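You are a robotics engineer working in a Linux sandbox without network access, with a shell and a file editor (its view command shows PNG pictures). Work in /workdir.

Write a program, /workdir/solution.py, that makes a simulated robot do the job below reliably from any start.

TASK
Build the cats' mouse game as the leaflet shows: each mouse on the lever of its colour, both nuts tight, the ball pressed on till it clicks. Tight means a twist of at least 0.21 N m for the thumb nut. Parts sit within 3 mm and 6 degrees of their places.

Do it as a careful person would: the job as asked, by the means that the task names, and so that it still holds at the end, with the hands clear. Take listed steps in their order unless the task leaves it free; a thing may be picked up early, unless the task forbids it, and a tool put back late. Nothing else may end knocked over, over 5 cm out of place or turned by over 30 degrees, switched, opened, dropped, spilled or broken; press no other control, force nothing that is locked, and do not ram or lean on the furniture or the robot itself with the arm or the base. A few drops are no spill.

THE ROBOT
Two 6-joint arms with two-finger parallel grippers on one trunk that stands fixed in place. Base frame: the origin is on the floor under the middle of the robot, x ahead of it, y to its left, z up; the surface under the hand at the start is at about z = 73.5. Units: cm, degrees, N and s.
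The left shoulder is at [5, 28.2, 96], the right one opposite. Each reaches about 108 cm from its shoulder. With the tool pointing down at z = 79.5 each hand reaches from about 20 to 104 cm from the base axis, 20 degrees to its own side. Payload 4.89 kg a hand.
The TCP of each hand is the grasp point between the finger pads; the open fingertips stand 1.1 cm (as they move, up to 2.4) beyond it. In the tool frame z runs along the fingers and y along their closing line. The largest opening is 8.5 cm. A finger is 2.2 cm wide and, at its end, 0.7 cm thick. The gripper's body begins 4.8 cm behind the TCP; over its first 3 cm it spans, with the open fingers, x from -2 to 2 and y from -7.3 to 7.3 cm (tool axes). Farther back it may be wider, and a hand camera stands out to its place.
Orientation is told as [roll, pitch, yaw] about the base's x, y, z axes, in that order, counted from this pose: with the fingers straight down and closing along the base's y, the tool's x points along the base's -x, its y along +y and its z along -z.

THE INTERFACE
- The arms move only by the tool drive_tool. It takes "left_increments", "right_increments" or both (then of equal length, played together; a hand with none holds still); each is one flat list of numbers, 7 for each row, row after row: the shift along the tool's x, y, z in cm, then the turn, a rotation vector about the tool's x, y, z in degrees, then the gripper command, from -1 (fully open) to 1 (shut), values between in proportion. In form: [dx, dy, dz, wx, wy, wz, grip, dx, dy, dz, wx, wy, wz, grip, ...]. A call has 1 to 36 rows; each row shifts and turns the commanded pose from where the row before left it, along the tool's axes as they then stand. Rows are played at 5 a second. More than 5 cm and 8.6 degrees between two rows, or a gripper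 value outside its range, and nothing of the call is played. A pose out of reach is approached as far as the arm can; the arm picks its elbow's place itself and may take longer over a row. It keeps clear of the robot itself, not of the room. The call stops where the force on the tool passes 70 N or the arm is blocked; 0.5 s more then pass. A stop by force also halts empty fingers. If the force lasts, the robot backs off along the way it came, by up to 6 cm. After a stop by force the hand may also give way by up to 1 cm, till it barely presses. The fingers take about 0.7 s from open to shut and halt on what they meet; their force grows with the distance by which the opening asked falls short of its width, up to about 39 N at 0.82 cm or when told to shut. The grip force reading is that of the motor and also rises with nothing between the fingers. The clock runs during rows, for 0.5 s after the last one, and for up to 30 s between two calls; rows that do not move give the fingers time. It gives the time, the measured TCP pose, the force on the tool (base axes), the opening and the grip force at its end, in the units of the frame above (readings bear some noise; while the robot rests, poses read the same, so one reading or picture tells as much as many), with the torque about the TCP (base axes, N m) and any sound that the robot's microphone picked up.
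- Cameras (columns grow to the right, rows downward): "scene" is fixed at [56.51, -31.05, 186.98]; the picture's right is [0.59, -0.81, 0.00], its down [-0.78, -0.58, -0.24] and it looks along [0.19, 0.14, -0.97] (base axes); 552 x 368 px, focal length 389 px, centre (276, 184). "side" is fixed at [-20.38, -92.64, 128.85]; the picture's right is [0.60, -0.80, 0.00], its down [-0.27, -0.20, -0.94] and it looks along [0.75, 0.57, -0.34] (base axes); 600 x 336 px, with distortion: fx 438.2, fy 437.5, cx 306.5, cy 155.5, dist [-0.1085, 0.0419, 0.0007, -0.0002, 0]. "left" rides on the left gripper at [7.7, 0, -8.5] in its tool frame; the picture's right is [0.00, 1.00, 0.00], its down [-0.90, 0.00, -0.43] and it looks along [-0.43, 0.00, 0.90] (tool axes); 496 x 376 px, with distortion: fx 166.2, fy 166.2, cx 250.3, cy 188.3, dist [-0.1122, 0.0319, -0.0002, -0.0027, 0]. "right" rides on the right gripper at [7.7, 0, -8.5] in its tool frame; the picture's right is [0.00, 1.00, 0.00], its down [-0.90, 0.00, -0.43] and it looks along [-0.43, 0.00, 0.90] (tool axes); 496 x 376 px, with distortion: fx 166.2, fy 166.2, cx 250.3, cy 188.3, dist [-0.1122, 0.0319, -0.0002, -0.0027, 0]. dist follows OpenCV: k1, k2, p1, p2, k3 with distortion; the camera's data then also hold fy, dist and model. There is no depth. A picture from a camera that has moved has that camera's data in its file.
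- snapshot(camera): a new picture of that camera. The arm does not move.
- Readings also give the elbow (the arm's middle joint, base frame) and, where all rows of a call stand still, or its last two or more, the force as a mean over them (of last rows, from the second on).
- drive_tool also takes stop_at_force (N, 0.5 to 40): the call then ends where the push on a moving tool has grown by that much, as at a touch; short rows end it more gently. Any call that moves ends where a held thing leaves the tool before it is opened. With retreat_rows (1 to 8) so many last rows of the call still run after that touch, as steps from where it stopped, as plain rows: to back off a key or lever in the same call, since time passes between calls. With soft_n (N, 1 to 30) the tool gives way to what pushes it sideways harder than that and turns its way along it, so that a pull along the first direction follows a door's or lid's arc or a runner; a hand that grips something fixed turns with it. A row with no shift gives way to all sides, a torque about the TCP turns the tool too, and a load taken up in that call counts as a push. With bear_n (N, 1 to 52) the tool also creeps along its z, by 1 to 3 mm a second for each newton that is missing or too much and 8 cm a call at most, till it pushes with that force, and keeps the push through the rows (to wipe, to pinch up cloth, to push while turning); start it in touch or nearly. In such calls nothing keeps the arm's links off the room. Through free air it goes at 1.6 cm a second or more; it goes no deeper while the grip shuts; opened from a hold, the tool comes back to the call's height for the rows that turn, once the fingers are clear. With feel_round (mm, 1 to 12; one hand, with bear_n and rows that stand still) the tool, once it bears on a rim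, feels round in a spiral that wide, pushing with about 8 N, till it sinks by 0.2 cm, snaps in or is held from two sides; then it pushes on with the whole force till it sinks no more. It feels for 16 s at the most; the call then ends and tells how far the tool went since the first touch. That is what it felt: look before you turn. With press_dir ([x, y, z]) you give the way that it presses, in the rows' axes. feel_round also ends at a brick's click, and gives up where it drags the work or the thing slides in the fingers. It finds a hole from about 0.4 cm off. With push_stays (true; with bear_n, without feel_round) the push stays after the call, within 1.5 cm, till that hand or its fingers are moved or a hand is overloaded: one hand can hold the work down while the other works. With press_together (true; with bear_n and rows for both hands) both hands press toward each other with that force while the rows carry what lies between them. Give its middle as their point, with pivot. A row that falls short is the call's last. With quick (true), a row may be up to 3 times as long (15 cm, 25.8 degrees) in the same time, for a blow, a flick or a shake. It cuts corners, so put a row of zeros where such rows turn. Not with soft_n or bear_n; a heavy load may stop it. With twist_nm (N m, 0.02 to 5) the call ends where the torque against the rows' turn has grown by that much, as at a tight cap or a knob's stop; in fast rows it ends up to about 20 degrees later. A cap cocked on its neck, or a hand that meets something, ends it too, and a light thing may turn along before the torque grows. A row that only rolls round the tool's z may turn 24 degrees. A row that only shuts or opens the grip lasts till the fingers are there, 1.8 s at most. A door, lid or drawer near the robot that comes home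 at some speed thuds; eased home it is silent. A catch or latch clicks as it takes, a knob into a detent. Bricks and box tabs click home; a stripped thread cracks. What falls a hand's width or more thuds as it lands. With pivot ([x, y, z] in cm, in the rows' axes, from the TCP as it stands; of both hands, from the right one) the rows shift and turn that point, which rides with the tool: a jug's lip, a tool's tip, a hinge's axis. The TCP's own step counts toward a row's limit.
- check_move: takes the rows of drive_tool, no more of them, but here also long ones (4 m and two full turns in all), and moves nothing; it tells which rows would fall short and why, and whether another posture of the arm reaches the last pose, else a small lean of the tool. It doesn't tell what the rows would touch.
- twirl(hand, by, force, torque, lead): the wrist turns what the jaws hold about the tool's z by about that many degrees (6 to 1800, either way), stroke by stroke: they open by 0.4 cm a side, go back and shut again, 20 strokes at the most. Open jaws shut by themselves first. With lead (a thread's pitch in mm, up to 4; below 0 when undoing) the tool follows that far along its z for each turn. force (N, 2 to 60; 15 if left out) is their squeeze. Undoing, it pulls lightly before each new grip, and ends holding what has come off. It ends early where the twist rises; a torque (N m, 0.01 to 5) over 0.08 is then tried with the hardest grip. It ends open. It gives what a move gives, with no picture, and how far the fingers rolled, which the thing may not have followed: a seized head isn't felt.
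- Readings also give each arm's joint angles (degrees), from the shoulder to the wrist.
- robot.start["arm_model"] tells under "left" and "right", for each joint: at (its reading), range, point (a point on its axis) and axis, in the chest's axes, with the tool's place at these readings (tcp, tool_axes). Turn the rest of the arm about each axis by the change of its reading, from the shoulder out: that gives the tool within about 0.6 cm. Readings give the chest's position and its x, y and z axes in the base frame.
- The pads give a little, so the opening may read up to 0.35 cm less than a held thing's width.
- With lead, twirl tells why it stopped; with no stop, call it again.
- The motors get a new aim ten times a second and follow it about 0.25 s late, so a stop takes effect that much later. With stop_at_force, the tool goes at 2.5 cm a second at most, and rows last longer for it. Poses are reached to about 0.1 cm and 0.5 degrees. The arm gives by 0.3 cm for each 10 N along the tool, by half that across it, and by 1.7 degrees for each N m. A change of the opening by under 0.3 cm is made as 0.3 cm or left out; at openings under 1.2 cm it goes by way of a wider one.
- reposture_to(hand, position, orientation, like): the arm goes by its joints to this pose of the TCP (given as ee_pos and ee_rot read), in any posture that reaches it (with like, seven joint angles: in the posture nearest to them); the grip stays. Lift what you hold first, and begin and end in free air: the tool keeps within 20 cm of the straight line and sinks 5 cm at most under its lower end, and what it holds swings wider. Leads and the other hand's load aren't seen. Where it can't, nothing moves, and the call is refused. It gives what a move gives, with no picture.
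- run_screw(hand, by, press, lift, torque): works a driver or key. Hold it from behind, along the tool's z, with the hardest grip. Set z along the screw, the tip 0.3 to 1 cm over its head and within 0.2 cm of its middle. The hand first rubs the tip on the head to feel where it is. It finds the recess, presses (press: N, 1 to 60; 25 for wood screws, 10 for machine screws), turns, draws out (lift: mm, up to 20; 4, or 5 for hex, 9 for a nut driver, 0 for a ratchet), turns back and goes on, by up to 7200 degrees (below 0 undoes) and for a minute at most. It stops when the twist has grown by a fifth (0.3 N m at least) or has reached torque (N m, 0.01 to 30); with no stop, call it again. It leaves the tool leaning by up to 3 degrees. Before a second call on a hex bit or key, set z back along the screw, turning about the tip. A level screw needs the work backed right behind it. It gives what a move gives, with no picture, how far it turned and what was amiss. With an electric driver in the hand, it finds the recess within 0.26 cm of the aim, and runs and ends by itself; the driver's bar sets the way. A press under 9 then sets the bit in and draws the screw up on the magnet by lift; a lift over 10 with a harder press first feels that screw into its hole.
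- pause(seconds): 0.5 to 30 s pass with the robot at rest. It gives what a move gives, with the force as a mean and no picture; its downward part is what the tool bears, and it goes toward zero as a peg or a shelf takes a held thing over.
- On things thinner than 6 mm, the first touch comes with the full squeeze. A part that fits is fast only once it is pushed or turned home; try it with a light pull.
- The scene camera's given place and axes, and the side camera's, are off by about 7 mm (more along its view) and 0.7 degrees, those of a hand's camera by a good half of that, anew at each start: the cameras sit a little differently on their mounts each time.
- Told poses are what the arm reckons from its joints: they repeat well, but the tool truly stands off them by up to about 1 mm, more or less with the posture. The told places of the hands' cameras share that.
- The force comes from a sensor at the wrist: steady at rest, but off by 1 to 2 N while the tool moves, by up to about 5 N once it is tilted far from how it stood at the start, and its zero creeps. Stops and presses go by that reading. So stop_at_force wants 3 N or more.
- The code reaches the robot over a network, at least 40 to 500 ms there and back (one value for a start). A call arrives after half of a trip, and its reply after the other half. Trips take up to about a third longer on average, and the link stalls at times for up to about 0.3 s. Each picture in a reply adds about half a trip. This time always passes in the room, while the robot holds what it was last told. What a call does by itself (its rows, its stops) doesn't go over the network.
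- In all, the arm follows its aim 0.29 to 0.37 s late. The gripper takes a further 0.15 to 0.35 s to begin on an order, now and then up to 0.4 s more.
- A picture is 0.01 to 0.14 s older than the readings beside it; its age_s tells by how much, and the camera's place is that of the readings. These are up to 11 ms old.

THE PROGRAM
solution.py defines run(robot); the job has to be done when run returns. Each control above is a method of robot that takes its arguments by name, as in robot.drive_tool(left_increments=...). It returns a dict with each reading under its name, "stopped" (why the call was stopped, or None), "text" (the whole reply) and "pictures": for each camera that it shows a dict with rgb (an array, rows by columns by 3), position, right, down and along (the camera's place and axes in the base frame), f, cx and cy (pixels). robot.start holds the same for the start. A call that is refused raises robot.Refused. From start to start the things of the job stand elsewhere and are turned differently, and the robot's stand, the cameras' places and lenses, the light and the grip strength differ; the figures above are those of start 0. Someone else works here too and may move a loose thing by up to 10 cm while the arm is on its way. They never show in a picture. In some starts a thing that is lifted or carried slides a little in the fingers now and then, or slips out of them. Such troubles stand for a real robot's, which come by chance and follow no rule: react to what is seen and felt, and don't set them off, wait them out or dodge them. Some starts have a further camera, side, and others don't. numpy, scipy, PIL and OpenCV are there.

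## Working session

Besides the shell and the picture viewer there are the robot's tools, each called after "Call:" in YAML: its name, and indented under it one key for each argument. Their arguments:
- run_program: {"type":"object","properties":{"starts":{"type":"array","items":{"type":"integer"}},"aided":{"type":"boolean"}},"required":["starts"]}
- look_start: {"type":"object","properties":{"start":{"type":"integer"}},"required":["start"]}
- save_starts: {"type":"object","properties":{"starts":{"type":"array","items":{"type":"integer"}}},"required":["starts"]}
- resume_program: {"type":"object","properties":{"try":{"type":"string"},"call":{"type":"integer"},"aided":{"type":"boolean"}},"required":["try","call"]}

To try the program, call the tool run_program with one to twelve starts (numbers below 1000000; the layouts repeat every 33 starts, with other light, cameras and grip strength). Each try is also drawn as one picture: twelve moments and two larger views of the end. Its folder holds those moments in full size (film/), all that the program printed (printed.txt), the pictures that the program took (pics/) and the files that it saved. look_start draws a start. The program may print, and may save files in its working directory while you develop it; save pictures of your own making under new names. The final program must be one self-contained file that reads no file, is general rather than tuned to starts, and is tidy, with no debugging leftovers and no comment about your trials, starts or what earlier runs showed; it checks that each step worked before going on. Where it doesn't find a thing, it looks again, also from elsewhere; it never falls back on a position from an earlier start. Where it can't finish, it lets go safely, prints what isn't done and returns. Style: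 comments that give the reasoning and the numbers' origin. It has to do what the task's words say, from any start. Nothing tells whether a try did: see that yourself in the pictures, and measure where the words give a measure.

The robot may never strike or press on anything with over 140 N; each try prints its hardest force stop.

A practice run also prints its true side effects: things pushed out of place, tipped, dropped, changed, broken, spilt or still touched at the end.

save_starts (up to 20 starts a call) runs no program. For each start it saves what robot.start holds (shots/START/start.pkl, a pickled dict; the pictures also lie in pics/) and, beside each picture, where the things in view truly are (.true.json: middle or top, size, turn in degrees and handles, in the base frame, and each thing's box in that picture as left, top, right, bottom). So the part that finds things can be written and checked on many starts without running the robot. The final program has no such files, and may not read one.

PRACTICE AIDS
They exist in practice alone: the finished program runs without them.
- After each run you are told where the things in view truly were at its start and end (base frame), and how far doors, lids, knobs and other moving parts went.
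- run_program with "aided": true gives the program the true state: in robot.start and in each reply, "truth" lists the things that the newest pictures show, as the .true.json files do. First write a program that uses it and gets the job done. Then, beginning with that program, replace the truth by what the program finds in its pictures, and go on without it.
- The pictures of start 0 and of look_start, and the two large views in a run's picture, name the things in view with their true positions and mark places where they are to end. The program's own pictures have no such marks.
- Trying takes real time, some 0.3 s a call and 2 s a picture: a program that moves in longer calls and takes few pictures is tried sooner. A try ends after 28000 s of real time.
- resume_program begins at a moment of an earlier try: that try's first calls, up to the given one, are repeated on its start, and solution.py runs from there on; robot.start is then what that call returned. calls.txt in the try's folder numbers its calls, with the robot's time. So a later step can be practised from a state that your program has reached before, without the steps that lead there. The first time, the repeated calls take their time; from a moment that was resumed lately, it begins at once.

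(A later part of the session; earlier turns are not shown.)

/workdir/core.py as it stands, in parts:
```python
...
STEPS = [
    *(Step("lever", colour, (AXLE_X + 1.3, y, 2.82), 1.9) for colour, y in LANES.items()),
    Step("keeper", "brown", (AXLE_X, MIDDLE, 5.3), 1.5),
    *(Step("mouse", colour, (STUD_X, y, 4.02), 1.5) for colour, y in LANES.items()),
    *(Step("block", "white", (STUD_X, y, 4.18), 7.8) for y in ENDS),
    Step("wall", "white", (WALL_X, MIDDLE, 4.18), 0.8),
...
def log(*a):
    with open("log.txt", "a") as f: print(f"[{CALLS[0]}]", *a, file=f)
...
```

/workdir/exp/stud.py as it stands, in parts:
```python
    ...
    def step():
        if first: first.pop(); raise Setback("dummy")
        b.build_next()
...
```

Call:
run_program:
  starts: [67,75,86,87,89,90,92,93]
  aided: true

```text
start 67: the program ran to its end; ended at 1681 s after 647 calls; force stops 0; side effects: none; picture: runs/038_start67/film.png
truly, at the start (base frame, cm): beech base middle [88.7, -8.0, 83.8], turned -90.0 degrees; red lever middle [91.0, 23.8, 75.7], turned -90.0 degrees; red mouse middle [63.2, -21.4, 75.7], turned 62.0 degrees; yellow lever middle [91.0, 16.3, 75.7], turned -90.0 degrees; yellow mouse middle [62.9, 27.2, 74.8], turned -91.0 degrees; green lever middle [91.0, -32.3, 75.7], turned -90.0 degrees; green mouse middle [77.3, -40.2, 76.6], turned -129.0 degrees; blue lever middle [91.0, -39.8, 75.7], turned -90.0 degrees; blue mouse middle [89.8, 31.7, 76.6], turned -133.0 degrees; keeper bar middle [90.1, 39.7, 74.1], turned -7.0 degrees; back wall middle [89.3, -50.7, 77.1], turned 21.0 degrees; side block middle [63.4, 7.3, 76.2], turned 42.0 degrees; side block middle [74.4, 9.8, 77.1], turned 0.0 degrees; cheese lid middle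 [72.1, -8.6, 75.0], turned -90.0 degrees; beige sisal drum middle [71.2, 46.3, 75.5], turned -177.0 degrees; teal sisal drum middle [68.9, -30.5, 76.4], turned 127.0 degrees
truly, at the end (base frame, cm): beech base middle [78.2, -8.1, 83.8], turned -90.0 degrees; red lever middle [76.6, 3.9, 78.6], turned -90.0 degrees; red mouse middle [82.8, 3.8, 80.7], turned -93.0 degrees; yellow lever middle [76.6, -1.1, 78.6], turned -90.0 degrees; yellow mouse middle [82.7, -1.1, 80.7], turned -96.0 degrees; green lever middle [76.5, -6.1, 78.6], turned -91.0 degrees; green mouse middle [82.6, -6.3, 80.7], turned -89.0 degrees; blue lever middle [76.5, -11.0, 78.6], turned -90.0 degrees; blue mouse middle [82.7, -11.0, 80.7], turned -89.0 degrees; keeper bar middle [75.3, -3.5, 79.7], turned -90.0 degrees; back wall middle [86.8, -3.6, 78.6], turned -90.0 degrees; side block middle [82.6, -15.0, 78.6], turned -91.0 degrees; side block middle [82.8, 7.6, 78.6], turned -90.0 degrees; cheese lid middle [82.8, -3.5, 82.0], turned -90.0 degrees; beige sisal drum middle [76.1, -22.1, 85.9], turned 168.0 degrees; teal sisal drum middle [76.1, -22.1, 81.9], turned 96.0 degrees
Setback: the white wall is not in the fingers.
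The game is built.

start 75: the program ran to its end; ended at 1864 s after 743 calls; force stops 0; side effects: none; picture: runs/038_start75/film.png
truly, at the start (base frame, cm): beech base middle [88.7, -3.0, 83.8], turned -90.0 degrees; red lever middle [91.4, 43.7, 75.4], turned -103.0 degrees; red mouse middle [62.4, -3.6, 74.8], turned -86.0 degrees; yellow lever middle [91.0, 21.3, 75.7], turned -90.0 degrees; yellow mouse middle [69.1, 47.0, 75.7], turned -99.0 degrees; green lever middle [91.0, -27.3, 75.7], turned -90.0 degrees; green mouse middle [64.4, -42.6, 75.7], turned 21.0 degrees; blue lever middle [95.2, -36.7, 75.7], turned -96.0 degrees; blue mouse middle [86.1, 51.5, 75.7], turned -82.0 degrees; keeper bar middle [88.0, 36.5, 75.0], turned 0.0 degrees; back wall middle [88.0, -42.5, 77.1], turned 0.0 degrees; side block middle [61.5, 19.1, 74.7], turned -173.0 degrees; side block middle [74.4, 14.8, 77.1], turned 0.0 degrees; cheese lid middle [72.1, -3.6, 75.0], turned -90.0 degrees; beige sisal drum middle [71.0, 23.0, 76.4], turned -90.0 degrees; teal sisal drum middle [65.0, -28.3, 76.1], turned -103.0 degrees
truly, at the end (base frame, cm): beech base middle [77.3, -3.1, 83.8], turned -90.0 degrees; red lever middle [75.7, 8.9, 78.6], turned -90.0 degrees; red mouse middle [81.9, 8.8, 80.7], turned -90.0 degrees; yellow lever middle [75.7, 3.9, 78.6], turned -90.0 degrees; yellow mouse middle [81.9, 3.9, 80.7], turned -91.0 degrees; green lever middle [75.7, -0.9, 78.6], turned -90.0 degrees; green mouse middle [81.8, -0.9, 80.7], turned -90.0 degrees; blue lever middle [75.6, -6.0, 78.6], turned -90.0 degrees; blue mouse middle [81.9, -6.0, 80.7], turned -88.0 degrees; keeper bar middle [74.4, 1.4, 79.7], turned -90.0 degrees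; back wall middle [86.0, 1.3, 78.6], turned 90.0 degrees; side block middle [81.9, -9.9, 78.6], turned -90.0 degrees; side block middle [81.9, 12.7, 78.6], turned -90.0 degrees; cheese lid middle [81.9, 1.4, 82.0], turned -90.0 degrees; beige sisal drum middle [75.3, -17.1, 85.9], turned -120.0 degrees; teal sisal drum middle [75.2, -17.1, 81.9], turned -89.0 degrees
Setback: the white block is not in the fingers.
Setback: the cheese lid was not gripped as planned.
Setback: the pink ball is not in the fingers.
The game is built.

start 86: the program ran to its end; ended at 1660 s after 607 calls; force stops 0; side effects: none; picture: runs/038_start86/film.png
truly, at the start (base frame, cm): beech base middle [88.7, -18.0, 83.8], turned -90.0 degrees; red lever middle [91.0, 13.8, 75.7], turned -90.0 degrees; red mouse middle [62.6, -28.5, 74.8], turned 96.0 degrees; yellow lever middle [91.0, 6.3, 75.7], turned -90.0 degrees; yellow mouse middle [78.7, 14.9, 76.6], turned 156.0 degrees; green lever middle [91.0, -42.3, 75.7], turned -90.0 degrees; green mouse middle [74.3, -52.4, 76.6], turned 147.0 degrees; blue lever middle [91.0, -49.8, 75.7], turned -90.0 degrees; blue mouse middle [81.3, 32.2, 75.7], turned 128.0 degrees; keeper bar middle [88.0, 21.5, 75.0], turned 0.0 degrees; back wall middle [88.0, -57.5, 77.1], turned 0.0 degrees; side block middle [64.4, -17.2, 76.8], turned 105.0 degrees; side block middle [62.9, -2.9, 76.2], turned -18.0 degrees; cheese lid middle [72.1, -18.6, 75.0], turned -90.0 degrees; beige sisal drum middle [71.0, 8.0, 76.4], turned -90.0 degrees; teal sisal drum middle [63.1, -36.6, 75.5], turned -74.0 degrees
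truly, at the end (base frame, cm): beech base middle [81.8, -18.0, 83.8], turned -90.0 degrees; red lever middle [80.1, -6.0, 78.6], turned -90.0 degrees; red mouse middle [86.3, -6.0, 80.7], turned -89.0 degrees; yellow lever middle [80.1, -10.9, 78.6], turned -90.0 degrees; yellow mouse middle [86.3, -11.0, 80.7], turned -92.0 degrees; green lever middle [80.1, -16.0, 78.6], turned -90.0 degrees; green mouse middle [86.4, -16.0, 80.7], turned -90.0 degrees; blue lever middle [80.1, -21.0, 78.6], turned -90.0 degrees; blue mouse middle [86.4, -21.1, 80.7], turned -88.0 degrees; keeper bar middle [78.8, -13.4, 79.7], turned -90.0 degrees; back wall middle [90.4, -13.4, 78.6], turned 90.0 degrees; side block middle [86.3, -24.7, 78.6], turned -90.0 degrees; side block middle [86.3, -2.1, 78.6], turned 90.0 degrees; cheese lid middle [86.3, -13.4, 82.0], turned -90.0 degrees; beige sisal drum middle [79.9, -32.0, 85.9], turned -135.0 degrees; teal sisal drum middle [79.8, -32.1, 81.9], turned -59.0 degrees
The game is built.

start 87: the program ran to its end; ended at 2022 s after 764 calls; force stops 0; side effects: none; picture: runs/038_start87/film.png
truly, at the start (base frame, cm): beech base middle [88.7, -8.0, 83.8], turned -90.0 degrees; red lever middle [91.0, 23.8, 75.7], turned -90.0 degrees; red mouse middle [62.7, -51.2, 75.7], turned 47.0 degrees; yellow lever middle [78.7, 43.7, 74.8], turned -104.0 degrees; yellow mouse middle [78.2, 22.3, 76.6], turned -90.0 degrees; green lever middle [91.0, -32.3, 75.7], turned -90.0 degrees; green mouse middle [76.7, -41.0, 76.6], turned -102.0 degrees; blue lever middle [93.5, -41.2, 75.7], turned -107.0 degrees; blue mouse middle [90.8, 40.0, 75.7], turned 178.0 degrees; keeper bar middle [86.7, 33.4,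 75.0], turned -179.0 degrees; back wall middle [88.1, -49.4, 77.1], turned -178.0 degrees; side block middle [62.8, -2.6, 76.2], turned 161.0 degrees; side block middle [62.6, 9.8, 76.2], turned 10.0 degrees; cheese lid middle [72.1, -8.6, 75.0], turned -90.0 degrees; beige sisal drum middle [71.0, 18.0, 76.4], turned -90.0 degrees; teal sisal drum middle [71.0, -34.0, 76.4], turned -90.0 degrees
truly, at the end (base frame, cm): beech base middle [78.3, -8.1, 83.8], turned -90.0 degrees; red lever middle [76.7, 4.0, 78.6], turned -90.0 degrees; red mouse middle [82.9, 4.0, 80.7], turned -91.0 degrees; yellow lever middle [76.6, -1.1, 78.6], turned -90.0 degrees; yellow mouse middle [82.8, -1.2, 80.7], turned -92.0 degrees; green lever middle [76.6, -6.1, 78.6], turned -90.0 degrees; green mouse middle [82.9, -6.2, 80.7], turned -90.0 degrees; blue lever middle [76.6, -11.1, 78.6], turned -90.0 degrees; blue mouse middle [82.7, -11.2, 80.7], turned -91.0 degrees; keeper bar middle [75.3, -3.6, 79.7], turned 90.0 degrees; back wall middle [86.8, -3.7, 78.6], turned -90.0 degrees; side block middle [82.7, -14.9, 78.6], turned -90.0 degrees; side block middle [82.9, 7.6, 78.6], turned -90.0 degrees; cheese lid middle [82.8, -3.6, 82.0], turned -91.0 degrees; beige sisal drum middle [76.3, -22.1, 85.9], turned -135.0 degrees; teal sisal drum middle [76.1, -22.1, 81.9], turned -90.0 degrees
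Setback: the fingers have no room at the brass nut.
Setback: the white wall is not in the fingers.
Setback: the white wall is not in the fingers.
Setback: the brass nut is not in the fingers.
The game is built.

start 89: the program ran to its end; ended at 2088 s after 743 calls; force stops 0; side effects: none; picture: runs/038_start89/film.png
truly, at the start (base frame, cm): beech base middle [88.7, -8.0, 83.8], turned -90.0 degrees; red lever middle [91.0, 23.8, 75.7], turned -90.0 degrees; red mouse middle [69.2, -37.5, 76.6], turned 113.0 degrees; yellow lever middle [91.0, 16.3, 75.7], turned -90.0 degrees; yellow mouse middle [67.9, 34.1, 76.6], turned -122.0 degrees; green lever middle [91.0, -32.3, 75.7], turned -90.0 degrees; green mouse middle [78.2, -38.3, 76.6], turned -90.0 degrees; blue lever middle [91.0, -39.8, 75.7], turned -90.0 degrees; blue mouse middle [71.5, 47.3, 75.7], turned -54.0 degrees; keeper bar middle [88.0, 31.5, 75.0], turned 0.0 degrees; back wall middle [95.3, -47.4, 77.1], turned 11.0 degrees; side block middle [68.9, 9.8, 77.1], turned 0.0 degrees; side block middle [74.4, 9.8, 77.1], turned 0.0 degrees; cheese lid middle [72.1, -8.6, 75.0], turned -90.0 degrees; beige sisal drum middle [76.6, 41.1, 75.5], turned -89.0 degrees; teal sisal drum middle [65.2, -28.7, 76.1], turned 148.0 degrees
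truly, at the end (base frame, cm): beech base middle [78.3, -8.0, 83.8], turned -90.0 degrees; red lever middle [76.6, 4.0, 78.6], turned -90.0 degrees; red mouse middle [82.8, 3.9, 80.7], turned -90.0 degrees; yellow lever middle [76.6, -0.9, 78.6], turned -90.0 degrees; yellow mouse middle [82.8, -1.0, 80.7], turned -87.0 degrees; green lever middle [76.6, -6.0, 78.6], turned -90.0 degrees; green mouse middle [82.7, -6.0, 80.7], turned -90.0 degrees; blue lever middle [76.6, -11.0, 78.6], turned -90.0 degrees; blue mouse middle [82.8, -10.9, 80.7], turned -90.0 degrees; keeper bar middle [75.3, -3.5, 79.7], turned -90.0 degrees; back wall middle [86.8, -3.5, 78.6], turned 90.0 degrees; side block middle [82.8, 7.8, 78.6], turned -90.0 degrees; side block middle [82.7, -14.8, 78.6], turned -90.0 degrees; cheese lid middle [82.7, -3.5, 82.0], turned -90.0 degrees; beige sisal drum middle [76.3, -22.0, 85.9], turned -98.0 degrees; teal sisal drum middle [76.2, -22.0, 81.9], turned 165.0 degrees
Setback: the red lever is not in the fingers.
Setback: the blue lever is not in the fingers.
Setback: the yellow mouse is not in the fingers.
Setback: the beige drum is not in the fingers.
The game is built.

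start 90: the program ran to its end; ended at 1753 s after 698 calls; force stops 0; side effects: none; picture: runs/038_start90/film.png
truly, at the start (base frame, cm): beech base middle [88.7, -8.0, 83.8], turned -90.0 degrees; red lever middle [91.0, 23.8, 75.7], turned -90.0 degrees; red mouse middle [62.3, -48.9, 75.7], turned 45.0 degrees; yellow lever middle [91.0, 16.3, 75.7], turned -90.0 degrees; yellow mouse middle [64.5, 18.8, 75.7], turned 136.0 degrees; green lever middle [91.0, -32.3, 75.7], turned -90.0 degrees; green mouse middle [64.9, -39.7, 75.7], turned -87.0 degrees; blue lever middle [92.5, -39.5, 75.7], turned -85.0 degrees; blue mouse middle [82.2, 36.1, 76.6], turned 15.0 degrees; keeper bar middle [88.0, 31.5, 75.0], turned 0.0 degrees; back wall middle [80.7, -50.0, 77.1], turned -7.0 degrees; side block middle [68.9, 9.8, 77.1], turned 0.0 degrees; side block middle [62.8, 8.4, 76.2], turned -14.0 degrees; cheese lid middle [72.1, -8.6, 75.0], turned -90.0 degrees; beige sisal drum middle [71.0, 18.0, 76.4], turned -90.0 degrees; teal sisal drum middle [71.0, -34.0, 76.4], turned -90.0 degrees
truly, at the end (base frame, cm): beech base middle [78.2, -8.1, 83.8], turned -90.0 degrees; red lever middle [76.6, 3.9, 78.6], turned -90.0 degrees; red mouse middle [82.7, 3.9, 80.7], turned -90.0 degrees; yellow lever middle [76.5, -1.1, 78.6], turned -90.0 degrees; yellow mouse middle [82.7, -1.1, 80.7], turned -92.0 degrees; green lever middle [76.6, -6.1, 78.6], turned -90.0 degrees; green mouse middle [82.8, -6.1, 80.7], turned -91.0 degrees; blue lever middle [76.5, -11.1, 78.6], turned -90.0 degrees; blue mouse middle [82.7, -11.0, 80.7], turned -91.0 degrees; keeper bar middle [75.3, -3.6, 79.7], turned -91.0 degrees; back wall middle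 [86.8, -3.8, 78.6], turned 89.0 degrees; side block middle [82.7, -15.1, 78.6], turned -90.0 degrees; side block middle [82.8, 7.5, 78.6], turned -90.0 degrees; cheese lid middle [82.7, -3.6, 82.0], turned 90.0 degrees; beige sisal drum middle [76.2, -22.2, 85.9], turned -90.0 degrees; teal sisal drum middle [76.2, -22.2, 81.9], turned -90.0 degrees
Setback: the blue mouse is not in the fingers.
Setback: the cheese lid is not where it was.
Setback: the brass nut is not in the fingers.
The game is built.

start 92: the program ran to its end; ended at 1631 s after 628 calls; force stops 0; side effects: none; picture: runs/038_start92/film.png
truly, at the start (base frame, cm): beech base middle [88.7, 2.0, 83.8], turned -90.0 degrees; red lever middle [91.0, 33.8, 75.7], turned -90.0 degrees; red mouse middle [65.5, -44.1, 75.7], turned 144.0 degrees; yellow lever middle [91.0, 26.3, 75.7], turned -90.0 degrees; yellow mouse middle [77.5, 46.5, 76.6], turned -172.0 degrees; green lever middle [91.0, -22.3, 75.7], turned -90.0 degrees; green mouse middle [79.3, -29.8, 76.6], turned -138.0 degrees; blue lever middle [91.0, -29.8, 75.7], turned -90.0 degrees; blue mouse middle [78.2, 26.3, 76.6], turned -90.0 degrees; keeper bar middle [88.0, 41.5, 75.0], turned 0.0 degrees; back wall middle [88.0, -37.5, 77.1], turned 0.0 degrees; side block middle [68.9, 19.8, 77.1], turned 0.0 degrees; side block middle [63.8, 21.8, 76.2], turned 169.0 degrees; cheese lid middle [72.1, 1.4, 75.0], turned -90.0 degrees; beige sisal drum middle [89.7, 48.4, 76.1], turned 112.0 degrees; teal sisal drum middle [68.1, -23.6, 76.4], turned -105.0 degrees
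truly, at the end (base frame, cm): beech base middle [79.7, 1.9, 83.8], turned -90.0 degrees; red lever middle [78.0, 13.8, 78.6], turned -90.0 degrees; red mouse middle [84.1, 13.8, 80.7], turned -90.0 degrees; yellow lever middle [78.0, 8.9, 78.6], turned -90.0 degrees; yellow mouse middle [84.2, 8.9, 80.7], turned -88.0 degrees; green lever middle [78.0, 4.0, 78.6], turned -90.0 degrees; green mouse middle [84.2, 3.9, 80.7], turned -89.0 degrees; blue lever middle [78.0, -1.1, 78.6], turned -90.0 degrees; blue mouse middle [84.1, -1.2, 80.7], turned -92.0 degrees; keeper bar middle [76.7, 6.5, 79.7], turned -90.0 degrees; back wall middle [88.3, 6.4, 78.6], turned 90.0 degrees; side block middle [84.1, 17.8, 78.6], turned -90.0 degrees; side block middle [84.1, -4.8, 78.6], turned -90.0 degrees; cheese lid middle [84.2, 6.4, 82.0], turned -90.0 degrees; beige sisal drum middle [77.6, -12.1, 85.9], turned -41.0 degrees; teal sisal drum middle [77.6, -12.1, 81.9], turned -105.0 degrees
Setback: the base is not where it was.
The game is built.

start 93: the program ran to its end; ended at 2162 s after 828 calls; force stops 0; side effects: none; picture: runs/038_start93/film.png
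truly, at the start (base frame, cm): beech base middle [88.7, -8.0, 83.8], turned -90.0 degrees; red lever middle [85.9, 25.2, 75.7], turned -98.0 degrees; red mouse middle [76.1, -29.3, 76.6], turned -2.0 degrees; yellow lever middle [91.0, 16.3, 75.7], turned -90.0 degrees; yellow mouse middle [64.1, 30.5, 75.7], turned 5.0 degrees; green lever middle [91.0, -32.3, 75.7], turned -90.0 degrees; green mouse middle [62.7, -50.1, 74.8], turned 89.0 degrees; blue lever middle [91.0, -39.8, 75.7], turned -90.0 degrees; blue mouse middle [78.2, 16.3, 76.6], turned -90.0 degrees; keeper bar middle [88.0, 31.5, 75.0], turned 0.0 degrees; back wall middle [88.0, -47.5, 77.1], turned 0.0 degrees; side block middle [64.1, 12.5, 76.7], turned -48.0 degrees; side block middle [74.4, 9.8, 77.1], turned 0.0 degrees; cheese lid middle [72.1, -8.6, 75.0], turned -90.0 degrees; beige sisal drum middle [69.5, 44.3, 75.5], turned 129.0 degrees; teal sisal drum middle [63.4, -15.4, 75.5], turned 96.0 degrees
truly, at the end (base frame, cm): beech base middle [78.3, -9.7, 83.8], turned -91.0 degrees; red lever middle [76.8, 2.2, 78.6], turned -90.0 degrees; red mouse middle [83.0, 2.1, 80.7], turned -92.0 degrees; yellow lever middle [76.7, -2.7, 78.6], turned -90.0 degrees; yellow mouse middle [82.8, -2.7, 80.7], turned -89.0 degrees; green lever middle [76.7, -7.7, 78.6], turned -90.0 degrees; green mouse middle [82.8, -7.8, 80.7], turned -91.0 degrees; blue lever middle [76.6, -12.6, 78.6], turned -90.0 degrees; blue mouse middle [82.8, -12.6, 80.7], turned -90.0 degrees; keeper bar middle [75.4, -5.2, 79.7], turned -91.0 degrees; back wall middle [86.9, -5.2, 78.6], turned -90.0 degrees; side block middle [82.8, -16.6, 78.6], turned -91.0 degrees; side block middle [83.0, 6.0, 78.6],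 turned -90.0 degrees; cheese lid middle [82.8, -5.4, 82.0], turned -90.0 degrees; beige sisal drum middle [76.2, -23.8, 85.9], turned 173.0 degrees; teal sisal drum middle [76.2, -23.7, 81.9], turned 94.0 degrees
Setback: the fingers met something beside the cheese lid.
Setback: the white wall does not go in.
Setback: a nut did not get tight.
Setback: a nut did not get tight.
The game is built.
```

```bash
cd /workdir; awk '/===== step .*mouse.*yellow/{f=1} /===== step .*mouse.*green/{f=0} f' runs/038_start67/log.txt | cut -c1-210; cat tmp/u8.py; sed -n '/^def facing/,/^def /p' src/40_find.py; sed -n '/^def mouse_shape/,/^def /p' src/20_parts.py
```

```text
[227] ===== step ('mouse', 'yellow') t=495
[231] holds yellow mouse [62.91 27.17 74.81] [-15.56  35.26   0.25] merit 0.48 lean 92 flat True
[231] plan yellow mouse [62.91 27.17 74.81] merit 0.48 lean 92 flat True None
[234] take yellow mouse left angles [ -0.   -42.12  -6.96] shift [-0.03  0.07  0.02] 0.5deg merit 0.89
[237]    width 2.64 2.7 off [-0.04  0.07  0.04] [ 0.11 -0.12  0.12] F [-1.2 -0.4  1.6] None
[237]    draw in [11.11  8.52  3.8 ] 4.25 7.07
[240]    set down [-0.07 -0.04  0.05] True
[246] holds yellow mouse [91.81 21.85 76.69] [13.4  30.22  2.15] merit 0.54 lean 0 flat True
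[246] plan yellow mouse [91.81 21.85 76.69] merit 0.54 lean 0 flat True 0.7
[249] take yellow mouse left angles [  0.01  -0.01 -80.88] shift [ 0.01 -0.02  0.01] 1.0deg merit 0.87
[252]    width 2.68 2.7 off [0.02 0.04 0.03] [-0.01 -0.41 -0.02] F [-0.2 -0.7  0. ] None
[254]    line up [ 0.02  0.11 -1.32] [-0.4   0.36 -0.06] held [-0.09  0.09 -0.06] [ 0.36  0.15 -0.  ] base 0.04 [ 0.11  0.14 -0.54] sup [0.77 0.64 0.8 ]
[256]    line up [-0.04 -0.06 -0.13] [ 0.46 -0.22 -0.03] held [-0.14  0.06 -0.14] [-0.03  0.72 -0.  ] base 0.08 [-0.01  0.2  -0.53] sup [0.77 0.68 0.78]
[258]    lower 4 [-0.1  -0.   -0.01] F [-0.3 -0.4  1.2] M [ 0.04 -0.04  0.01] True
[261]    seated [-0.12 -0.08 -0.06] [ 0.79 -0.76  0.05] off 0.24 sup 0.67 0.76 base [78.06 -8.09 74.5 ] [ 0.01  0.17 -0.55]
import sys,glob,os; sys.path.insert(0,'/workdir')
from lg import *
for r in sorted(sum((glob.glob(f'runs/{p}_start*') for p in sys.argv[1:]),[])):
    M,L=loadlog(os.path.basename(r)); last={}
    for l in L:
        if l[1]=='snapshot' and l[3].get('truth'):
            tr=l[3]['truth']
            tr=tr if isinstance(tr,list) else tr.get('things',[])
            for t in tr: last[t['name']]=t
    b=last['beech base']; out=[]
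    for c in LANES:
        m=last[c+' mouse']; out.append(f"{wrap(m['yaw']-b['yaw']):4.0f}/{m['tilt']}")
    print(r,b['yaw'],*out)
print(last['red mouse'])
def facing(mouse, views):
    """The pose of a fitted mouse, spun about its own axis so that its eyes and ears fit too."""
    spins = np.array([pose(rot=turn(Z, a)) for a in range(-180, 180)])
    score = np.zeros(len(spins))
    for view in views:
        T, eye = mouse.pose_in(view), view.eye[:3, 3]
        scale = view.focal[0] / np.linalg.norm(T[:3, 3] - eye)  # pixels to the cm
        off = view.colours[..., :2] - COLOURS["ear"][:2]
        pink, dark = np.exp(-np.sum(off * off, 2) / 0.125), 0.5 - view.colours[..., 2] / 5
        # Each counts by how it stands out from a patch some times its size, against what a sure
        # find gives: where one is due in plain sight but is missing, that speaks against the spin.
        for marks, image, patch, sure in (EARS, pink, 1.6, 0.4), (EYES, dark, 0.8, 0.05):
            image = np.clip(255 * image, 0, 255).astype(np.uint8)
            around = cv2.medianBlur(image, int(patch * scale) // 2 * 2 + 1)
            points = np.vstack([apply(T @ S, marks) for S in spins])
            found = sample((image.astype(np.float32) - around) / 255 / sure, view.project(points))
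            seen = ~(hidden(points, eye, mouse.shape, T, -0.05)
                     | hidden(points, eye, gripper(view.opening), view.true_tool, 0.1))
            score += np.reshape(seen * (np.clip(found, 0, 2) - 0.2), (len(spins), -1)).mean(1)
    mouse.score = gaussian_filter1d(score, 2, mode="wrap")  # DBG
    return mouse.T @ spins[np.argmax(gaussian_filter1d(score, 2, mode="wrap"))]


def pointing(ball, views, others):
def mouse_shape():
    mouse = Shape().lathe([(1.34, 0), (1.33, 2.0), (1.25, 2.6), (1.1, 3.2), (0.86, 3.7), (0.6, 4.1),
                           (0.24, 4.52)], foot=0.3).hole((0, 0, 0), 0.45, -1)
    nose = Shape().lathe([(0.21, 4.46), (0.21, 4.6), (0.14, 4.71), (0.04, 4.76)], own=False, foot=0)
    return mouse.join(nose, np.eye(4))


def ball_shape(weight=1.0):
```

```bash
cd /workdir && awk '/===== step .*wall/{f=1} /===== step .*drum/{f=0} f' runs/038_start93/log.txt | cut -c1-200
```

```text
[378] ===== step ('wall', 'white') t=843
[382] holds white wall [ 88.06 -47.63  77.13] [ 10.36 -39.45   2.45] merit 0.91 lean 0 flat True
[382] plan white wall [ 88.06 -47.63  77.13] merit 0.91 lean 0 flat True 1.7
[385] take white wall right angles [-0.51 -0.16 -0.14] shift [-0.  0. -0.] 0.4deg merit 0.96
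[388]    width 1.6 1.6 off [0.02 0.01 0.  ] [-0.29 -0.16  0.14] F [ 0.2 -0.1  1. ] None
[390]    line up [ 0.03 -0.1  -1.6 ] [1.3  0.98 0.  ] held [-0.    0.12 -0.08] [0.32 0.8  0.07] base -0.16 [ 0.01  0.83 -0.86] sup [0.61 0.86]
[392]    line up [-0.01 -0.06 -0.03] [ 0.52  0.11 -0.22] held [-0.    0.12 -0.12] [0.32 0.99 0.03] base -0.16 [ 0.23  0.97 -0.97] sup [0.57 0.85]
[394]    lower 4 [-0.06 -0.02  1.33] F [ 0.  -0.3 -0.9] M [0.01 0.01 0.  ] True
[395]    lower 10 [-0.03  0.12  0.84] F [-0.1  2.1  2.2] M [-0.15  0.03 -0.02] True
[396]    feel [-0.14 -0.07  0.39] F [ 0.8 -2.4  1.2] ['the right tool went since the first touch: [-0.07, -0.21, -0.39]', 'stopped in row 2 (right hand): it sank and bears again, or is held from two s
[397]    lower 4 [-0.15 -0.07  0.38] F [ 0.7 -0.7  0.7] M [0.01 0.04 0.04] True
[398]    lower 10 [-0.15 -0.07  0.38] F [ 0.3 -0.4  1.8] M [-0.02  0.06  0.03] True
[399]    feel [ 0.01 -0.54  0.37] F [ 0.2 -5.3  1.3] ['the right tool went since the first touch: [0.16, -0.45, -0.01]', 'stopped in row 2 (right hand): it sank and bears again, or is held from two si
[400]    lower 4 [-0.   -0.55  0.36] F [ 0.5 -2.9  1.3] M [ 0.   -0.04  0.11] True
[401]    lower 10 [-0.   -0.54  0.36] F [ 0.6 -2.9  0.8] M [ 0.08 -0.07  0.13] True
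[402]    feel [ 0.11 -1.09  0.36] F [ 0.7 -0.4  1.1] ['the right tool went since the first touch: [0.13, -0.56, -0.02]', 'stopped in row 2 (right hand): it sank and bears again, or is held from two si
[402] SETBACK the white wall does not go in
[404]    set down [ 0.01 -0.08  0.16] True
[410] base [78.16 -8.69 74.44] [-0.16  0.27 -2.94] [0.65]
[410] ===== step ('wall', 'white') t=929
[420] holds white wall [ 88.1  -47.75  77.17] [ 11.91 -38.51   2.67] merit 0.95 lean 0 flat True
[420] plan white wall [ 88.1  -47.75  77.17] merit 0.95 lean 0 flat True 3.4
[423] take white wall right angles [-0.1  10.14 -0.34] shift [-0.01 -0.    0.02] 0.1deg merit 0.97
[426]    width 1.6 1.6 off [ 0.   -0.05  0.14] [ 0.16 -0.06  0.24] F [-0.3 -0.2  1.3] None
[428]    line up [-0.09  0.04 -1.45] [-0.07 -0.27  0.33] held [-0.11  0.09 -0.08] [0.22 0.81 0.22] base -0.13 [ 0.35  0.25 -2.93] sup [0.63 0.82]
[430]    line up [-0.01  0.04  0.1 ] [-0.11 -0.43  0.17] held [-0.14  0.09 -0.09] [0.23 1.1  0.22] base -0.15 [ 0.62  0.11 -3.04] sup [0.59 0.85]
[432]    lower 4 [ 0.05 -0.05  1.14] F [ 0.3  0.3 -0.8] M [-0.07  0.01  0.03] True
[433]    lower 10 [ 0.02 -0.13  0.94] F [-0.6 -0.6  0.5] M [-0.1   0.06 -0.02] True
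[434]    feel [-0.02 -0.22  0.15] F [0.2 0.1 0.4] ['the right tool went since the first touch: [-0.07, -0.09, -0.78]', 'stopped in row 2 (right hand): it sank and bears again, or is held from two side
[437]    seated [-0.03 -0.02  0.24] [0.9  0.11 0.26] off 0.44 sup 0.85 0.53 base [78.33 -8.72 74.27] [ 0.53 -0.08 -3.02]
[441]    seated [-0.05  0.1   0.01] [-0.02 -0.69  0.12] off 0.16 sup 0.80 0.61 base [78.27 -8.7  74.44] [-0.12  0.33 -2.93]
[441] ===== step ('lid', 'cheese') t=994
[445] holds cheese lid [ 84.31 -58.51  74.09] [  8.59 -49.44  -0.41] merit 0.94 lean 0 flat True
[445] plan cheese lid [ 84.31 -58.51  74.09] merit 0.94 lean 0 flat True 0.6
[448] take cheese lid right angles [-0.15  0.17  0.24] shift [-0.01  0.02  0.01] 0.2deg merit 0.94
[451]    width 5.6 5.6 off [ 0.06 -0.04 -0.  ] [-0.05 -0.03  0.06] F [ 0.4 -0.1  0.6] None
[453]    line up [-0.11  0.01 -1.59] [0.52 0.36 0.18] held [ 0.    0.11 -0.06] [ 0.05  0.55 -0.06] base -0.1 [-0.32  0.79 -2.95] sup [0.66 0.64]
[455]    line up [ 0.01  0.03 -0.09] [-0.3   0.35 -0.12] held [ 0.01  0.12 -0.05] [-0.04  0.34 -0.02] base -0.18 [-0.48  1.11 -2.78] sup [0.69 0.65]
[457]    lower 4 [0.06 0.02 0.4 ] F [0.2 0.4 0.6] M [-0.1   0.03  0.07] True
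[458]    lower 10 [0.05 0.02 0.38] F [0.1 0.6 0.7] M [-0.15 -0.01  0.03] True
[459]    feel [-0.55 -0.69  0.13] F [2.6 0.5 1.6] ['the right tool went since the first touch: [-0.6, -0.69, -0.26]']
[462]    seated [-0.06 -0.18  0.21] [ 0.14 -0.62 -0.47] off 0.34 sup 0.86 0.61 base [77.67 -8.95 74.31] [-0.53  0.66 -2.64]
[466]    seated [-0.11 -0.14  0.1 ] [ 0.25  0.06 -0.29] off 0.23 sup 0.84 0.61 base [77.83 -8.97 74.39] [-0.12  0.42 -2.79]
[466] ===== step ('nut', 'brass') t=1054
[470] holds brass nut [ 78.71 -38.99  75.12] [  2.34 -29.94   0.68] merit 0.92 lean 0 flat True
[470] plan brass nut [ 78.71 -38.99  75.12] merit 0.92 lean 0 flat True 3.5
[473] take brass nut right angles [  0.   -25.04 -15.  ] shift [ 0.02  0.02 -0.  ] 0.0deg merit 0.92
[476]    width 2.72 2.8 off [-0.04  0.02  0.05] [ 0.1  -0.04  0.  ] F [0.  0.9 0. ] None
[480]    line up [ 0.02 -0.1  -1.55] [ 0.19 -0.1  -0.11] held [-0.02  0.12 -0.09] [ 0.15 -0.45 -0.07] base -0.0 [ 0.22  0.15 -2.97] sup [0.69 0.78]
[482]    line up [ 0.03 -0.01  0.01] [ 0.29 -0.16 -0.02] held [-0.    0.12 -0.11] [ 0.19 -0.44 -0.09] base 0.01 [ 0.23  0.09 -2.99] sup [0.7 0.8]
[486]    thread [0. 0. 0.] 1.1 [ 0.1  -0.02  0.66]
[490]    nut [ 4.27 15.83 10.03] 0.86 [0.33 0.43 0.21]
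[492]    twirl [-1.13 -0.    0.62] [-19.4 -15.9  52.8] ['fingers rolled: 130.0', 'strokes: 2', 'stopped: the grip shut on nothing']
[495]    nut [ 3.21 14.82  9.91] 0.39 [ 0.15 -0.98  0.01]
[496] SETBACK a nut did not get tight
[500] base [78.02 -8.99 74.31] [ 0.24 -0.28 -3.27] [0.75]
[500] ===== step ('nut', 'brass') t=1134
[507] base [77.86 -8.86 74.41] [ 0.05 -0.32 -3.32] [0.75]
[513] base [77.88 -8.9  74.41] [ 0.09 -0.46 -3.36] [0.78]
[519] base [77.81 -8.92 74.45] [ 0.07 -0.53 -3.42] [0.79]
[519] holds brass nut [81.13  2.4  83.01] [ 2.73 11.51  8.53] merit 0.67 lean 7 flat False
[522] take brass nut left angles [0.43 1.34 1.66] shift [-0.    0.01  0.01] 0.5deg merit 0.76
[525]    width 2.76 2.8 off [ 0.04 -0.02 -0.03] [-0.13  0.24 -0.16] F [ 0.9 -0.8  0. ] None
[528]    set down [ 0.11  0.03 -0.31] True
[534] holds brass nut [88.36 17.51 75.17] [ 8.96 27.01  0.6 ] merit 0.89 lean 180 flat True
[534] plan brass nut [88.36 17.51 75.17] merit 0.89 lean 180 flat True None
[537] take brass nut left angles [-0.01 55.02 74.99] shift [-0.03  0.03  0.02] 0.0deg merit 0.96
[540]    width 2.76 2.8 off [ 0.01  0.03 -0.03] [0.3  0.02 0.29] F [ 1.1 -0.7  1.1] None
[542]    set down [ 0.03 -0.06  0.13] True
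[548] holds brass nut [75.91 21.25 75.77] [-3.68 30.01  1.31] merit 0.79 lean 90 flat True
[548] plan brass nut [75.91 21.25 75.77] merit 0.79 lean 90 flat True None
[551] take brass nut left angles [ 0.   35.08 -1.39] shift [0.03 0.   0.01] 0.4deg merit 0.79
[554]    width 2.72 2.8 off [ 0.04 -0.09 -0.  ] [0.15 0.28 0.08] F [ 2.3 -0.9  0.2] None
[554]    draw in [0.92 0.38 0.6 ] 1.16 1.21
[557]    set down [ 0.02 -0.01  0.12] True
[563] holds brass nut [78.22 21.45 75.16] [-1.39 30.34  0.68] merit 0.96 lean 0 flat True
[563] plan brass nut [78.22 21.45 75.16] merit 0.96 lean 0 flat True 0.1
[566] take brass nut left angles [-0.01 -0.02  0.  ] shift [0.02 0.02 0.01] 0.0deg merit 0.95
[569]    width 2.72 2.8 off [ 0.01 -0.05  0.02] [ 0.11 -0.32 -0.  ] F [ 1.7 -0.3 -0.2] None
[573]    line up [-0.01 -0.09 -1.48] [ 0.21 -0.37  0.07] held [-0.01  0.06 -0.06] [ 0.08 -0.3   0.  ] base -0.02 [ 0.18 -0.88 -3.41] sup [0.71 0.86]
[575]    line up [ 0.01  0.04 -0.02] [0.02 0.08 0.11] held [-0.01  0.06 -0.06] [ 0.09 -0.35  0.  ] base -0.04 [ 0.22 -0.95 -3.39] sup [0.73 0.86]
[579]    thread [0. 0. 0.] 0.68 [-0.06  0.03  0.61]
[583]    nut [ 4.46 15.85  9.98] 0.86 [-0.14  0.01  0.41]
[585]    twirl [-0.04  0.07  0.07] [   0.2    1.  -169.6] ['fingers rolled: 1070.0', 'strokes: 7']
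[588]    nut [ 4.48 15.86  9.58] 0.81 [ 0.03 -0.03  0.24]
[590]    twirl [ 0.01  0.06 -0.21] [ 0.7 -0.9 -8.9] ['fingers rolled: 943.0', 'strokes: 8', 'stopped: the twist at the wrist rose to the torque asked for']
[594]    seated [0.06 0.06 0.06] [ 0.18  0.23 -0.04] off 0.11 sup 0.85 0.79 base [77.94 -8.91 74.33] [ 0.08 -0.93 -3.29]
[594] ===== step ('nut', 'brass') t=1472
[598] holds brass nut [87.07 37.92 74.73] [ 6.43 47.28  0.2 ] merit 0.83 lean 41 flat False
[598] plan brass nut [87.07 37.92 74.73] merit 0.83 lean 41 flat False None
[601] take brass nut left angles [ 0.   36.47 87.74] shift [-0.02  0.05  0.04] 2.8deg merit 0.94
[604]    width 2.8 2.8 off [ 0.03 -0.03  0.08] [ 0.12  0.07 -0.03] F [ 1.1 -0.4  0. ] None
[606]    set down [0.02 0.07 0.18] True
[612] holds brass nut [88.28 17.49 75.17] [ 8.82 26.96  0.65] merit 0.90 lean 0 flat True
[612] plan brass nut [88.28 17.49 75.17] merit 0.90 lean 0 flat True 3.6
[615] take brass nut left angles [ -0.01 -25.03 -14.9 ] shift [0.04 0.01 0.02] 0.0deg merit 0.97
[618]    width 2.8 2.8 off [-0.02 -0.03  0.03] [-0.07 -0.23 -0.18] F [ 0.8  0.3 -0.9] None
[622]    line up [ 0.2   0.02 -1.66] [0.15 1.14 0.32] held [-0.03  0.07 -0.05] [-0.01  0.11  0.  ] base 0.08 [ 0.05 -0.04 -3.12] sup [0.7  0.83]
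[624]    line up [ 0.   -0.   -0.04] [ 0.26 -0.14 -0.13] held [-0.03  0.07 -0.06] [ 0.01  0.14 -0.  ] base 0.06 [ 0.19  0.04 -3.06] sup [0.7  0.83]
[628]    thread [0. 0. 0.] 1.26 [ 0.05 -0.14  0.79]
[632]    nut [ 4.31 -6.78 10.05] 0.84 [ 0.21 -0.17  0.43]
[634]    twirl [-2.1   0.05  4.06] [  9.1 -23.4 -22.7] ['stopped: the force on the tool changed by as much as was asked; the commanded pose is now the measured one', 'fingers rolled: 182.0', 'strokes:
[637]    nut [ 1.58 -5.64 13.14] 0.37 [ 0.16  0.53 -0.09]
[638] SETBACK a nut did not get tight
[643] base [78.5  -9.84 74.35] [ 0.   -0.45 -0.86] [0.75]
[643] ===== step ('nut', 'brass') t=1634
[649] base [78.48 -9.84 74.34] [-0.26 -0.14 -0.68] [0.66]
[655] base [78.5  -9.82 74.4 ] [-0.19 -0.01 -0.57] [0.78]
[658] take brass nut right angles [ 0.03  0.   15.  ] shift [-0.01  0.   -0.  ] 0.0deg merit 0.83
[661]    width 2.76 2.8 off [ 0.14  0.06 -0.01] [-0.03 -0.3  -0.1 ] F [0.1 0.2 0.5] None
[665]    nut [ 4.4  -6.75  9.97] 0.86 [-0.03  0.07  0.07]
[667]    twirl [-0.13 -0.04  0.3 ] [   0.1    0.4 -139.7] ['fingers rolled: 1040.0', 'strokes: 7']
[670]    nut [ 4.36 -6.76  9.66] 0.89 [0.18 0.14 0.12]
[672]    twirl [-0.07  0.01 -0.06] [ -0.6  -0.5 -80.7] ['fingers rolled: 805.0', 'strokes: 7', 'stopped: the twist at the wrist rose to the torque asked for']
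[676]    seated [-0.03  0.08  0.11] [ 0.08 -0.14 -0.06] off 0.14 sup 0.83 0.66 base [78.39 -9.76 74.38] [ 0.12  0.48 -0.54]
```

```bash
cd /workdir && cat > tmp/w1.py <<'EOF'
import sys,glob,os,re; sys.path.insert(0,'/workdir')
from core import *
np.set_printoptions(precision=2,suppress=True,linewidth=200)
num=lambda s:[np.array([float(x) for x in m.split()]) for m in re.findall(r'\[([-\d\. e+]+)\]',s)]
rows=[]
for r in sorted(glob.glob('runs/03[0-9]_start*')):
    if not os.path.exists(r+'/log.txt'): continue
    lu=lo=None; step=None; n=0; slid=False
    for l in open(r+'/log.txt'):
        if '===== step' in l: step=re.findall(r"'(\w+)'",l); lo=None; n=0; slid=False; first=None
        if 'SLID' in l: slid=True
        if '   line up' in l: lu=l
        if '   lower' in l or '   feel' in l:
            lo=l; n+=1
            if n==1: first=num(l)[1][2]
        if 'seated' in l and lo:
            v=num(lu); held=v[3]; rot=v[5]; dz=float(re.search(r'base (\S+) \[',lu).group(1))
            cands=[s for s in STEPS if s.sort==step[0] and s.colour==step[1]]
            at=np.mean([s.at for s in cands],0)
            tz=np.cross(np.radians(rot),at)[2]
            z=num(lo)[1][2]
            rows.append((step[0],z,z+dz+tz+held[2],n,first,slid,r[-11:],v[6][0])); lo=None
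for s in dict.fromkeys(r[0] for r in rows):
    a=np.array([r[1:3] for r in rows if r[0]==s and not r[5]]); n=np.array([r[3] for r in rows if r[0]==s])
    print(s,len(a),'fit',a[:,0].mean().round(2),a[:,0].std().round(2),a[:,0].min(),a[:,0].max(),'nominal',a[:,1].mean().round(2),a[:,1].std().round(2),a[:,1].min().round(2),a[:,1].max().round(2),'calls',np.bincount(n))
for r in rows:
    if r[3]>1: print(r[0],np.array(r[1:5]),*r[5:])
EOF
python3 tmp/w1.py
```

```text
lever 104 fit 0.09 0.07 -0.03 0.35 nominal 0.18 0.09 -0.03 0.55 calls [  0 100   4]
keeper 27 fit -0.05 0.09 -0.18 0.19 nominal 0.02 0.1 -0.18 0.3 calls [ 0 20  6  1]
mouse 91 fit 0.05 0.07 -0.1 0.23 nominal 0.05 0.06 -0.14 0.19 calls [ 0 63 30  8]
block 49 fit 0.1 0.07 -0.04 0.27 nominal 0.12 0.09 -0.02 0.51 calls [ 0 31 15  3]
wall 23 fit 0.19 0.09 -0.0 0.31 nominal 0.07 0.08 -0.06 0.37 calls [ 0 13  5  5]
lid 24 fit 0.23 0.07 0.11 0.33 nominal 0.03 0.08 -0.22 0.15 calls [ 0 20  2  2]
drum 73 fit 0.04 0.07 -0.16 0.26 nominal 0.14 0.07 0.01 0.37 calls [ 0 38 38  0  4]
keeper [-0.07  0.03  2.    1.32] False /032_start1 0.73
mouse [0.16 0.22 2.   1.56] True /032_start1 0.68
mouse [-0.13 -0.17  2.    1.06] True 033_start35 0.59
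block [0.11 0.04 2.   7.93] False 033_start35 0.56
wall [0.3  0.07 3.   1.13] False 033_start35 0.61
drum [-0.    0.22  2.   15.92] False 033_start35 0.65
drum [ 0.11  0.04  2.   11.99] True 033_start35 0.67
drum [0.16 0.06 2.   6.15] True 033_start35 0.66
drum [-0.06 -0.13  2.    2.15] True 033_start35 0.69
lever [0.35 0.3  2.   0.4 ] False 033_start36 0.71
mouse [0.02 0.04 2.   1.41] False 033_start36 0.69
mouse [0.1  0.09 2.   1.5 ] False 033_start36 0.67
drum [-0.07  0.11  2.   15.82] False 033_start36 0.69
drum [0.04 0.13 2.   4.6 ] False 033_start36 0.69
mouse [0.07 0.14 2.   1.49] True 033_start37 0.71
mouse [0.1  0.1  2.   1.42] False 033_start37 0.56
mouse [0.25 0.25 2.   1.52] True 033_start37 0.59
mouse [0.06 0.09 3.   1.46] False 033_start39 0.71
drum [-0.15  0.09  4.   15.87] True 033_start39 0.66
drum [ 0.01  0.13  2.   11.87] True 033_start39 0.72
drum [0.07 0.13 2.   1.82] True 033_start39 0.7
mouse [-0.05 -0.1   2.    1.3 ] False 033_start43 0.74
drum [-0.1   0.2   2.   13.22] False 033_start43 0.69
drum [-0.08 -0.01  2.   11.2 ] True 033_start43 0.69
drum [0.02 0.18 2.   3.42] False 033_start43 0.7
mouse [0.09 0.12 3.   1.59] False 033_start44 0.72
mouse [-0.01  0.02  2.    1.35] False 033_start44 0.72
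mouse [0.08 0.01 2.   1.47] False 033_start44 0.71
block [-0.04  0.12  2.    7.82] False 033_start44 0.58
drum [0.11 0.19 2.   5.96] False 033_start44 0.81
drum [ 0.11  0.17  2.   11.47] False 033_start44 0.72
drum [0.03 0.1  2.   0.48] False 033_start44 0.74
mouse [ 0.   -0.02  2.    1.36] False /034_start5 0.77
block [0.07 0.11 2.   1.55] False /034_start5 0.69
drum [ 0.07  0.04  2.   16.  ] False /034_start5 0.74
drum [ 0.02  0.06  2.   12.  ] False /034_start5 0.72
drum [0.06 0.13 2.   3.99] False /034_start5 0.71
mouse [0.06 0.06 2.   1.38] False 034_start51 0.69
mouse [-0.04  0.03  2.    1.33] False 034_start51 0.7
wall [0.3  0.06 3.   1.1 ] False 034_start51 0.59
drum [0.01 0.15 2.   5.82] False 034_start51 0.68
drum [ 0.09  0.19  4.   12.16] False 034_start51 0.7
mouse [ 0.05 -0.04  2.    1.39] False 034_start55 0.67
block [0.14 0.1  3.   8.01] False 034_start55 0.7
wall [0.3  0.09 2.   0.36] False 034_start55 0.59
mouse [0.08 0.14 2.   1.4 ] False 034_start58 0.69
mouse [0.03 0.04 2.   1.38] False 034_start58 0.73
block [-0.01 -0.02  3.    7.9 ] False 034_start58 0.58
wall [0.07 0.08 3.   0.75] False 034_start58 0.62
drum [ 0.11  0.11  4.   16.  ] False 034_start58 0.78
drum [ 0.1   0.17  2.   12.06] False 034_start58 0.78
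drum [0.01 0.06 2.   7.98] False 034_start58 0.77
keeper [ 0.03 -0.05  2.    1.4 ] False /034_start8 0.81
mouse [0.09 0.04 2.   1.43] False /034_start8 0.58
mouse [-0.02  0.02  2.    1.34] False /034_start8 0.61
drum [0.08 0.22 2.   4.26] False /034_start8 0.71
mouse [0.09 0.13 3.   1.52] False 036_start78 0.75
mouse [ 0.03 -0.03  2.    1.44] False 036_start79 0.75
block [0.18 0.21 2.   8.01] False 036_start79 0.62
block [0.21 0.14 2.   5.64] False 036_start79 0.82
lid [ 0.26 -0.05  3.    0.5 ] False 036_start79 0.83
drum [ 0.13  0.2   2.   16.14] False 036_start79 0.72
drum [ 0.01  0.02  2.   12.  ] False 036_start79 0.77
drum [0.08 0.03 2.   8.07] False 036_start79 0.77
drum [0.13 0.09 2.   4.04] False 036_start79 0.74
keeper [0.12 0.08 2.   1.48] False 036_start81 0.66
keeper [ 0.02 -0.05  2.    1.42] False 036_start81 0.65
mouse [ 0.05 -0.01  2.    1.41] False 036_start81 0.56
mouse [0.13 0.09 2.   1.48] False 036_start81 0.7
mouse [0.06 0.15 3.   1.46] False 036_start81 0.69
block [0.25 0.19 3.   0.37] False 036_start81 0.55
wall [ 0.12 -0.02  2.    0.62] False 036_start81 0.65
wall [0.27 0.37 2.   0.74] False 036_start82 0.58
lid [0.19 0.06 2.   0.84] False 036_start82 0.74
drum [ 0.06  0.09  2.   15.99] False 036_start82 0.72
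block [-0.03  0.04  2.    7.76] False 036_start83 0.74
wall [0.31 0.17 3.   0.86] False 036_start83 0.65
mouse [0.1  0.12 2.   1.5 ] False 036_start85 0.63
mouse [ 0.07 -0.03  2.    1.31] False 036_start85 0.74
block [0.03 0.08 2.   4.27] False 036_start85 0.67
drum [-0.01  0.09  2.   15.97] False 036_start85 0.78
drum [-0.01  0.14  2.    1.58] False 036_start85 0.76
drum [-0.04  0.01  2.    3.91] False 036_start85 0.7
lever [0.06 0.12 2.   1.18] False 038_start67 0.7
mouse [0.08 0.07 2.   1.52] False 038_start67 0.72
mouse [-0.07  0.09  2.    1.33] False 038_start67 0.53
block [0.13 0.17 2.   5.61] False 038_start67 0.66
drum [ 0.02  0.12  2.   15.98] False 038_start67 0.81
keeper [-0.13 -0.02  2.    1.29] False 038_start75 0.74
block [0.05 0.15 2.   7.87] False 038_start75 0.81
drum [0.11 0.2  2.   2.68] False 038_start75 0.69
mouse [0.07 0.15 3.   1.5 ] False 038_start86 0.73
lever [0.23 0.24 2.   0.37] False 038_start87 0.7
lever [0.06 0.29 2.   0.96] False 038_start87 0.71
mouse [0.08 0.03 2.   1.45] False 038_start87 0.64
mouse [0.05 0.05 2.   1.42] False 038_start87 0.67
mouse [-0.04  0.02  2.    1.34] False 038_start87 0.67
mouse [-0.08  0.04  3.    1.41] False 038_start87 0.72
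block [0.19 0.15 2.   8.02] False 038_start87 0.63
wall [0.23 0.   2.   1.01] False 038_start87 0.69
lid [ 0.14 -0.01  2.    2.43] False 038_start87 0.8
drum [ 0.04  0.13  2.   16.02] False 038_start87 0.75
drum [-0.04  0.1   2.   11.85] False 038_start87 0.72
drum [-0.03  0.06  2.    7.87] False 038_start87 0.72
block [0.13 0.07 2.   2.34] False 038_start89 0.66
keeper [-0.04  0.05  3.    1.39] False 038_start90 0.71
mouse [-0.06 -0.14  2.    1.3 ] False 038_start90 0.64
mouse [-0.04  0.05  3.    1.43] False 038_start90 0.66
wall [0.08 0.02 2.   0.95] False 038_start90 0.62
keeper [-0.13 -0.04  2.    1.32] False 038_start92 0.67
mouse [ 0.05 -0.03  2.    1.41] False 038_start92 0.6
block [ 0.08 -0.01  2.    1.07] False 038_start92 0.64
block [0.18 0.12 2.   7.98] False 038_start92 0.72
drum [-0.02  0.06  2.   15.85] False 038_start92 0.7
drum [-0.08  0.14  2.    5.68] False 038_start92 0.68
mouse [0.07 0.09 3.   1.49] False 038_start93 0.74
block [0.08 0.07 2.   3.72] False 038_start93 0.69
block [0.17 0.1  2.   7.96] False 038_start93 0.72
wall [ 0.15 -0.06  3.    1.14] False 038_start93 0.59
lid [ 0.13 -0.22  3.    0.4 ] False 038_start93 0.69
drum [ 0.09  0.01  4.   16.16] False 038_start93 0.68
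drum [ 0.08  0.12  2.   12.05] False 038_start93 0.7
drum [0.06 0.15 2.   7.99] False 038_start93 0.7
```

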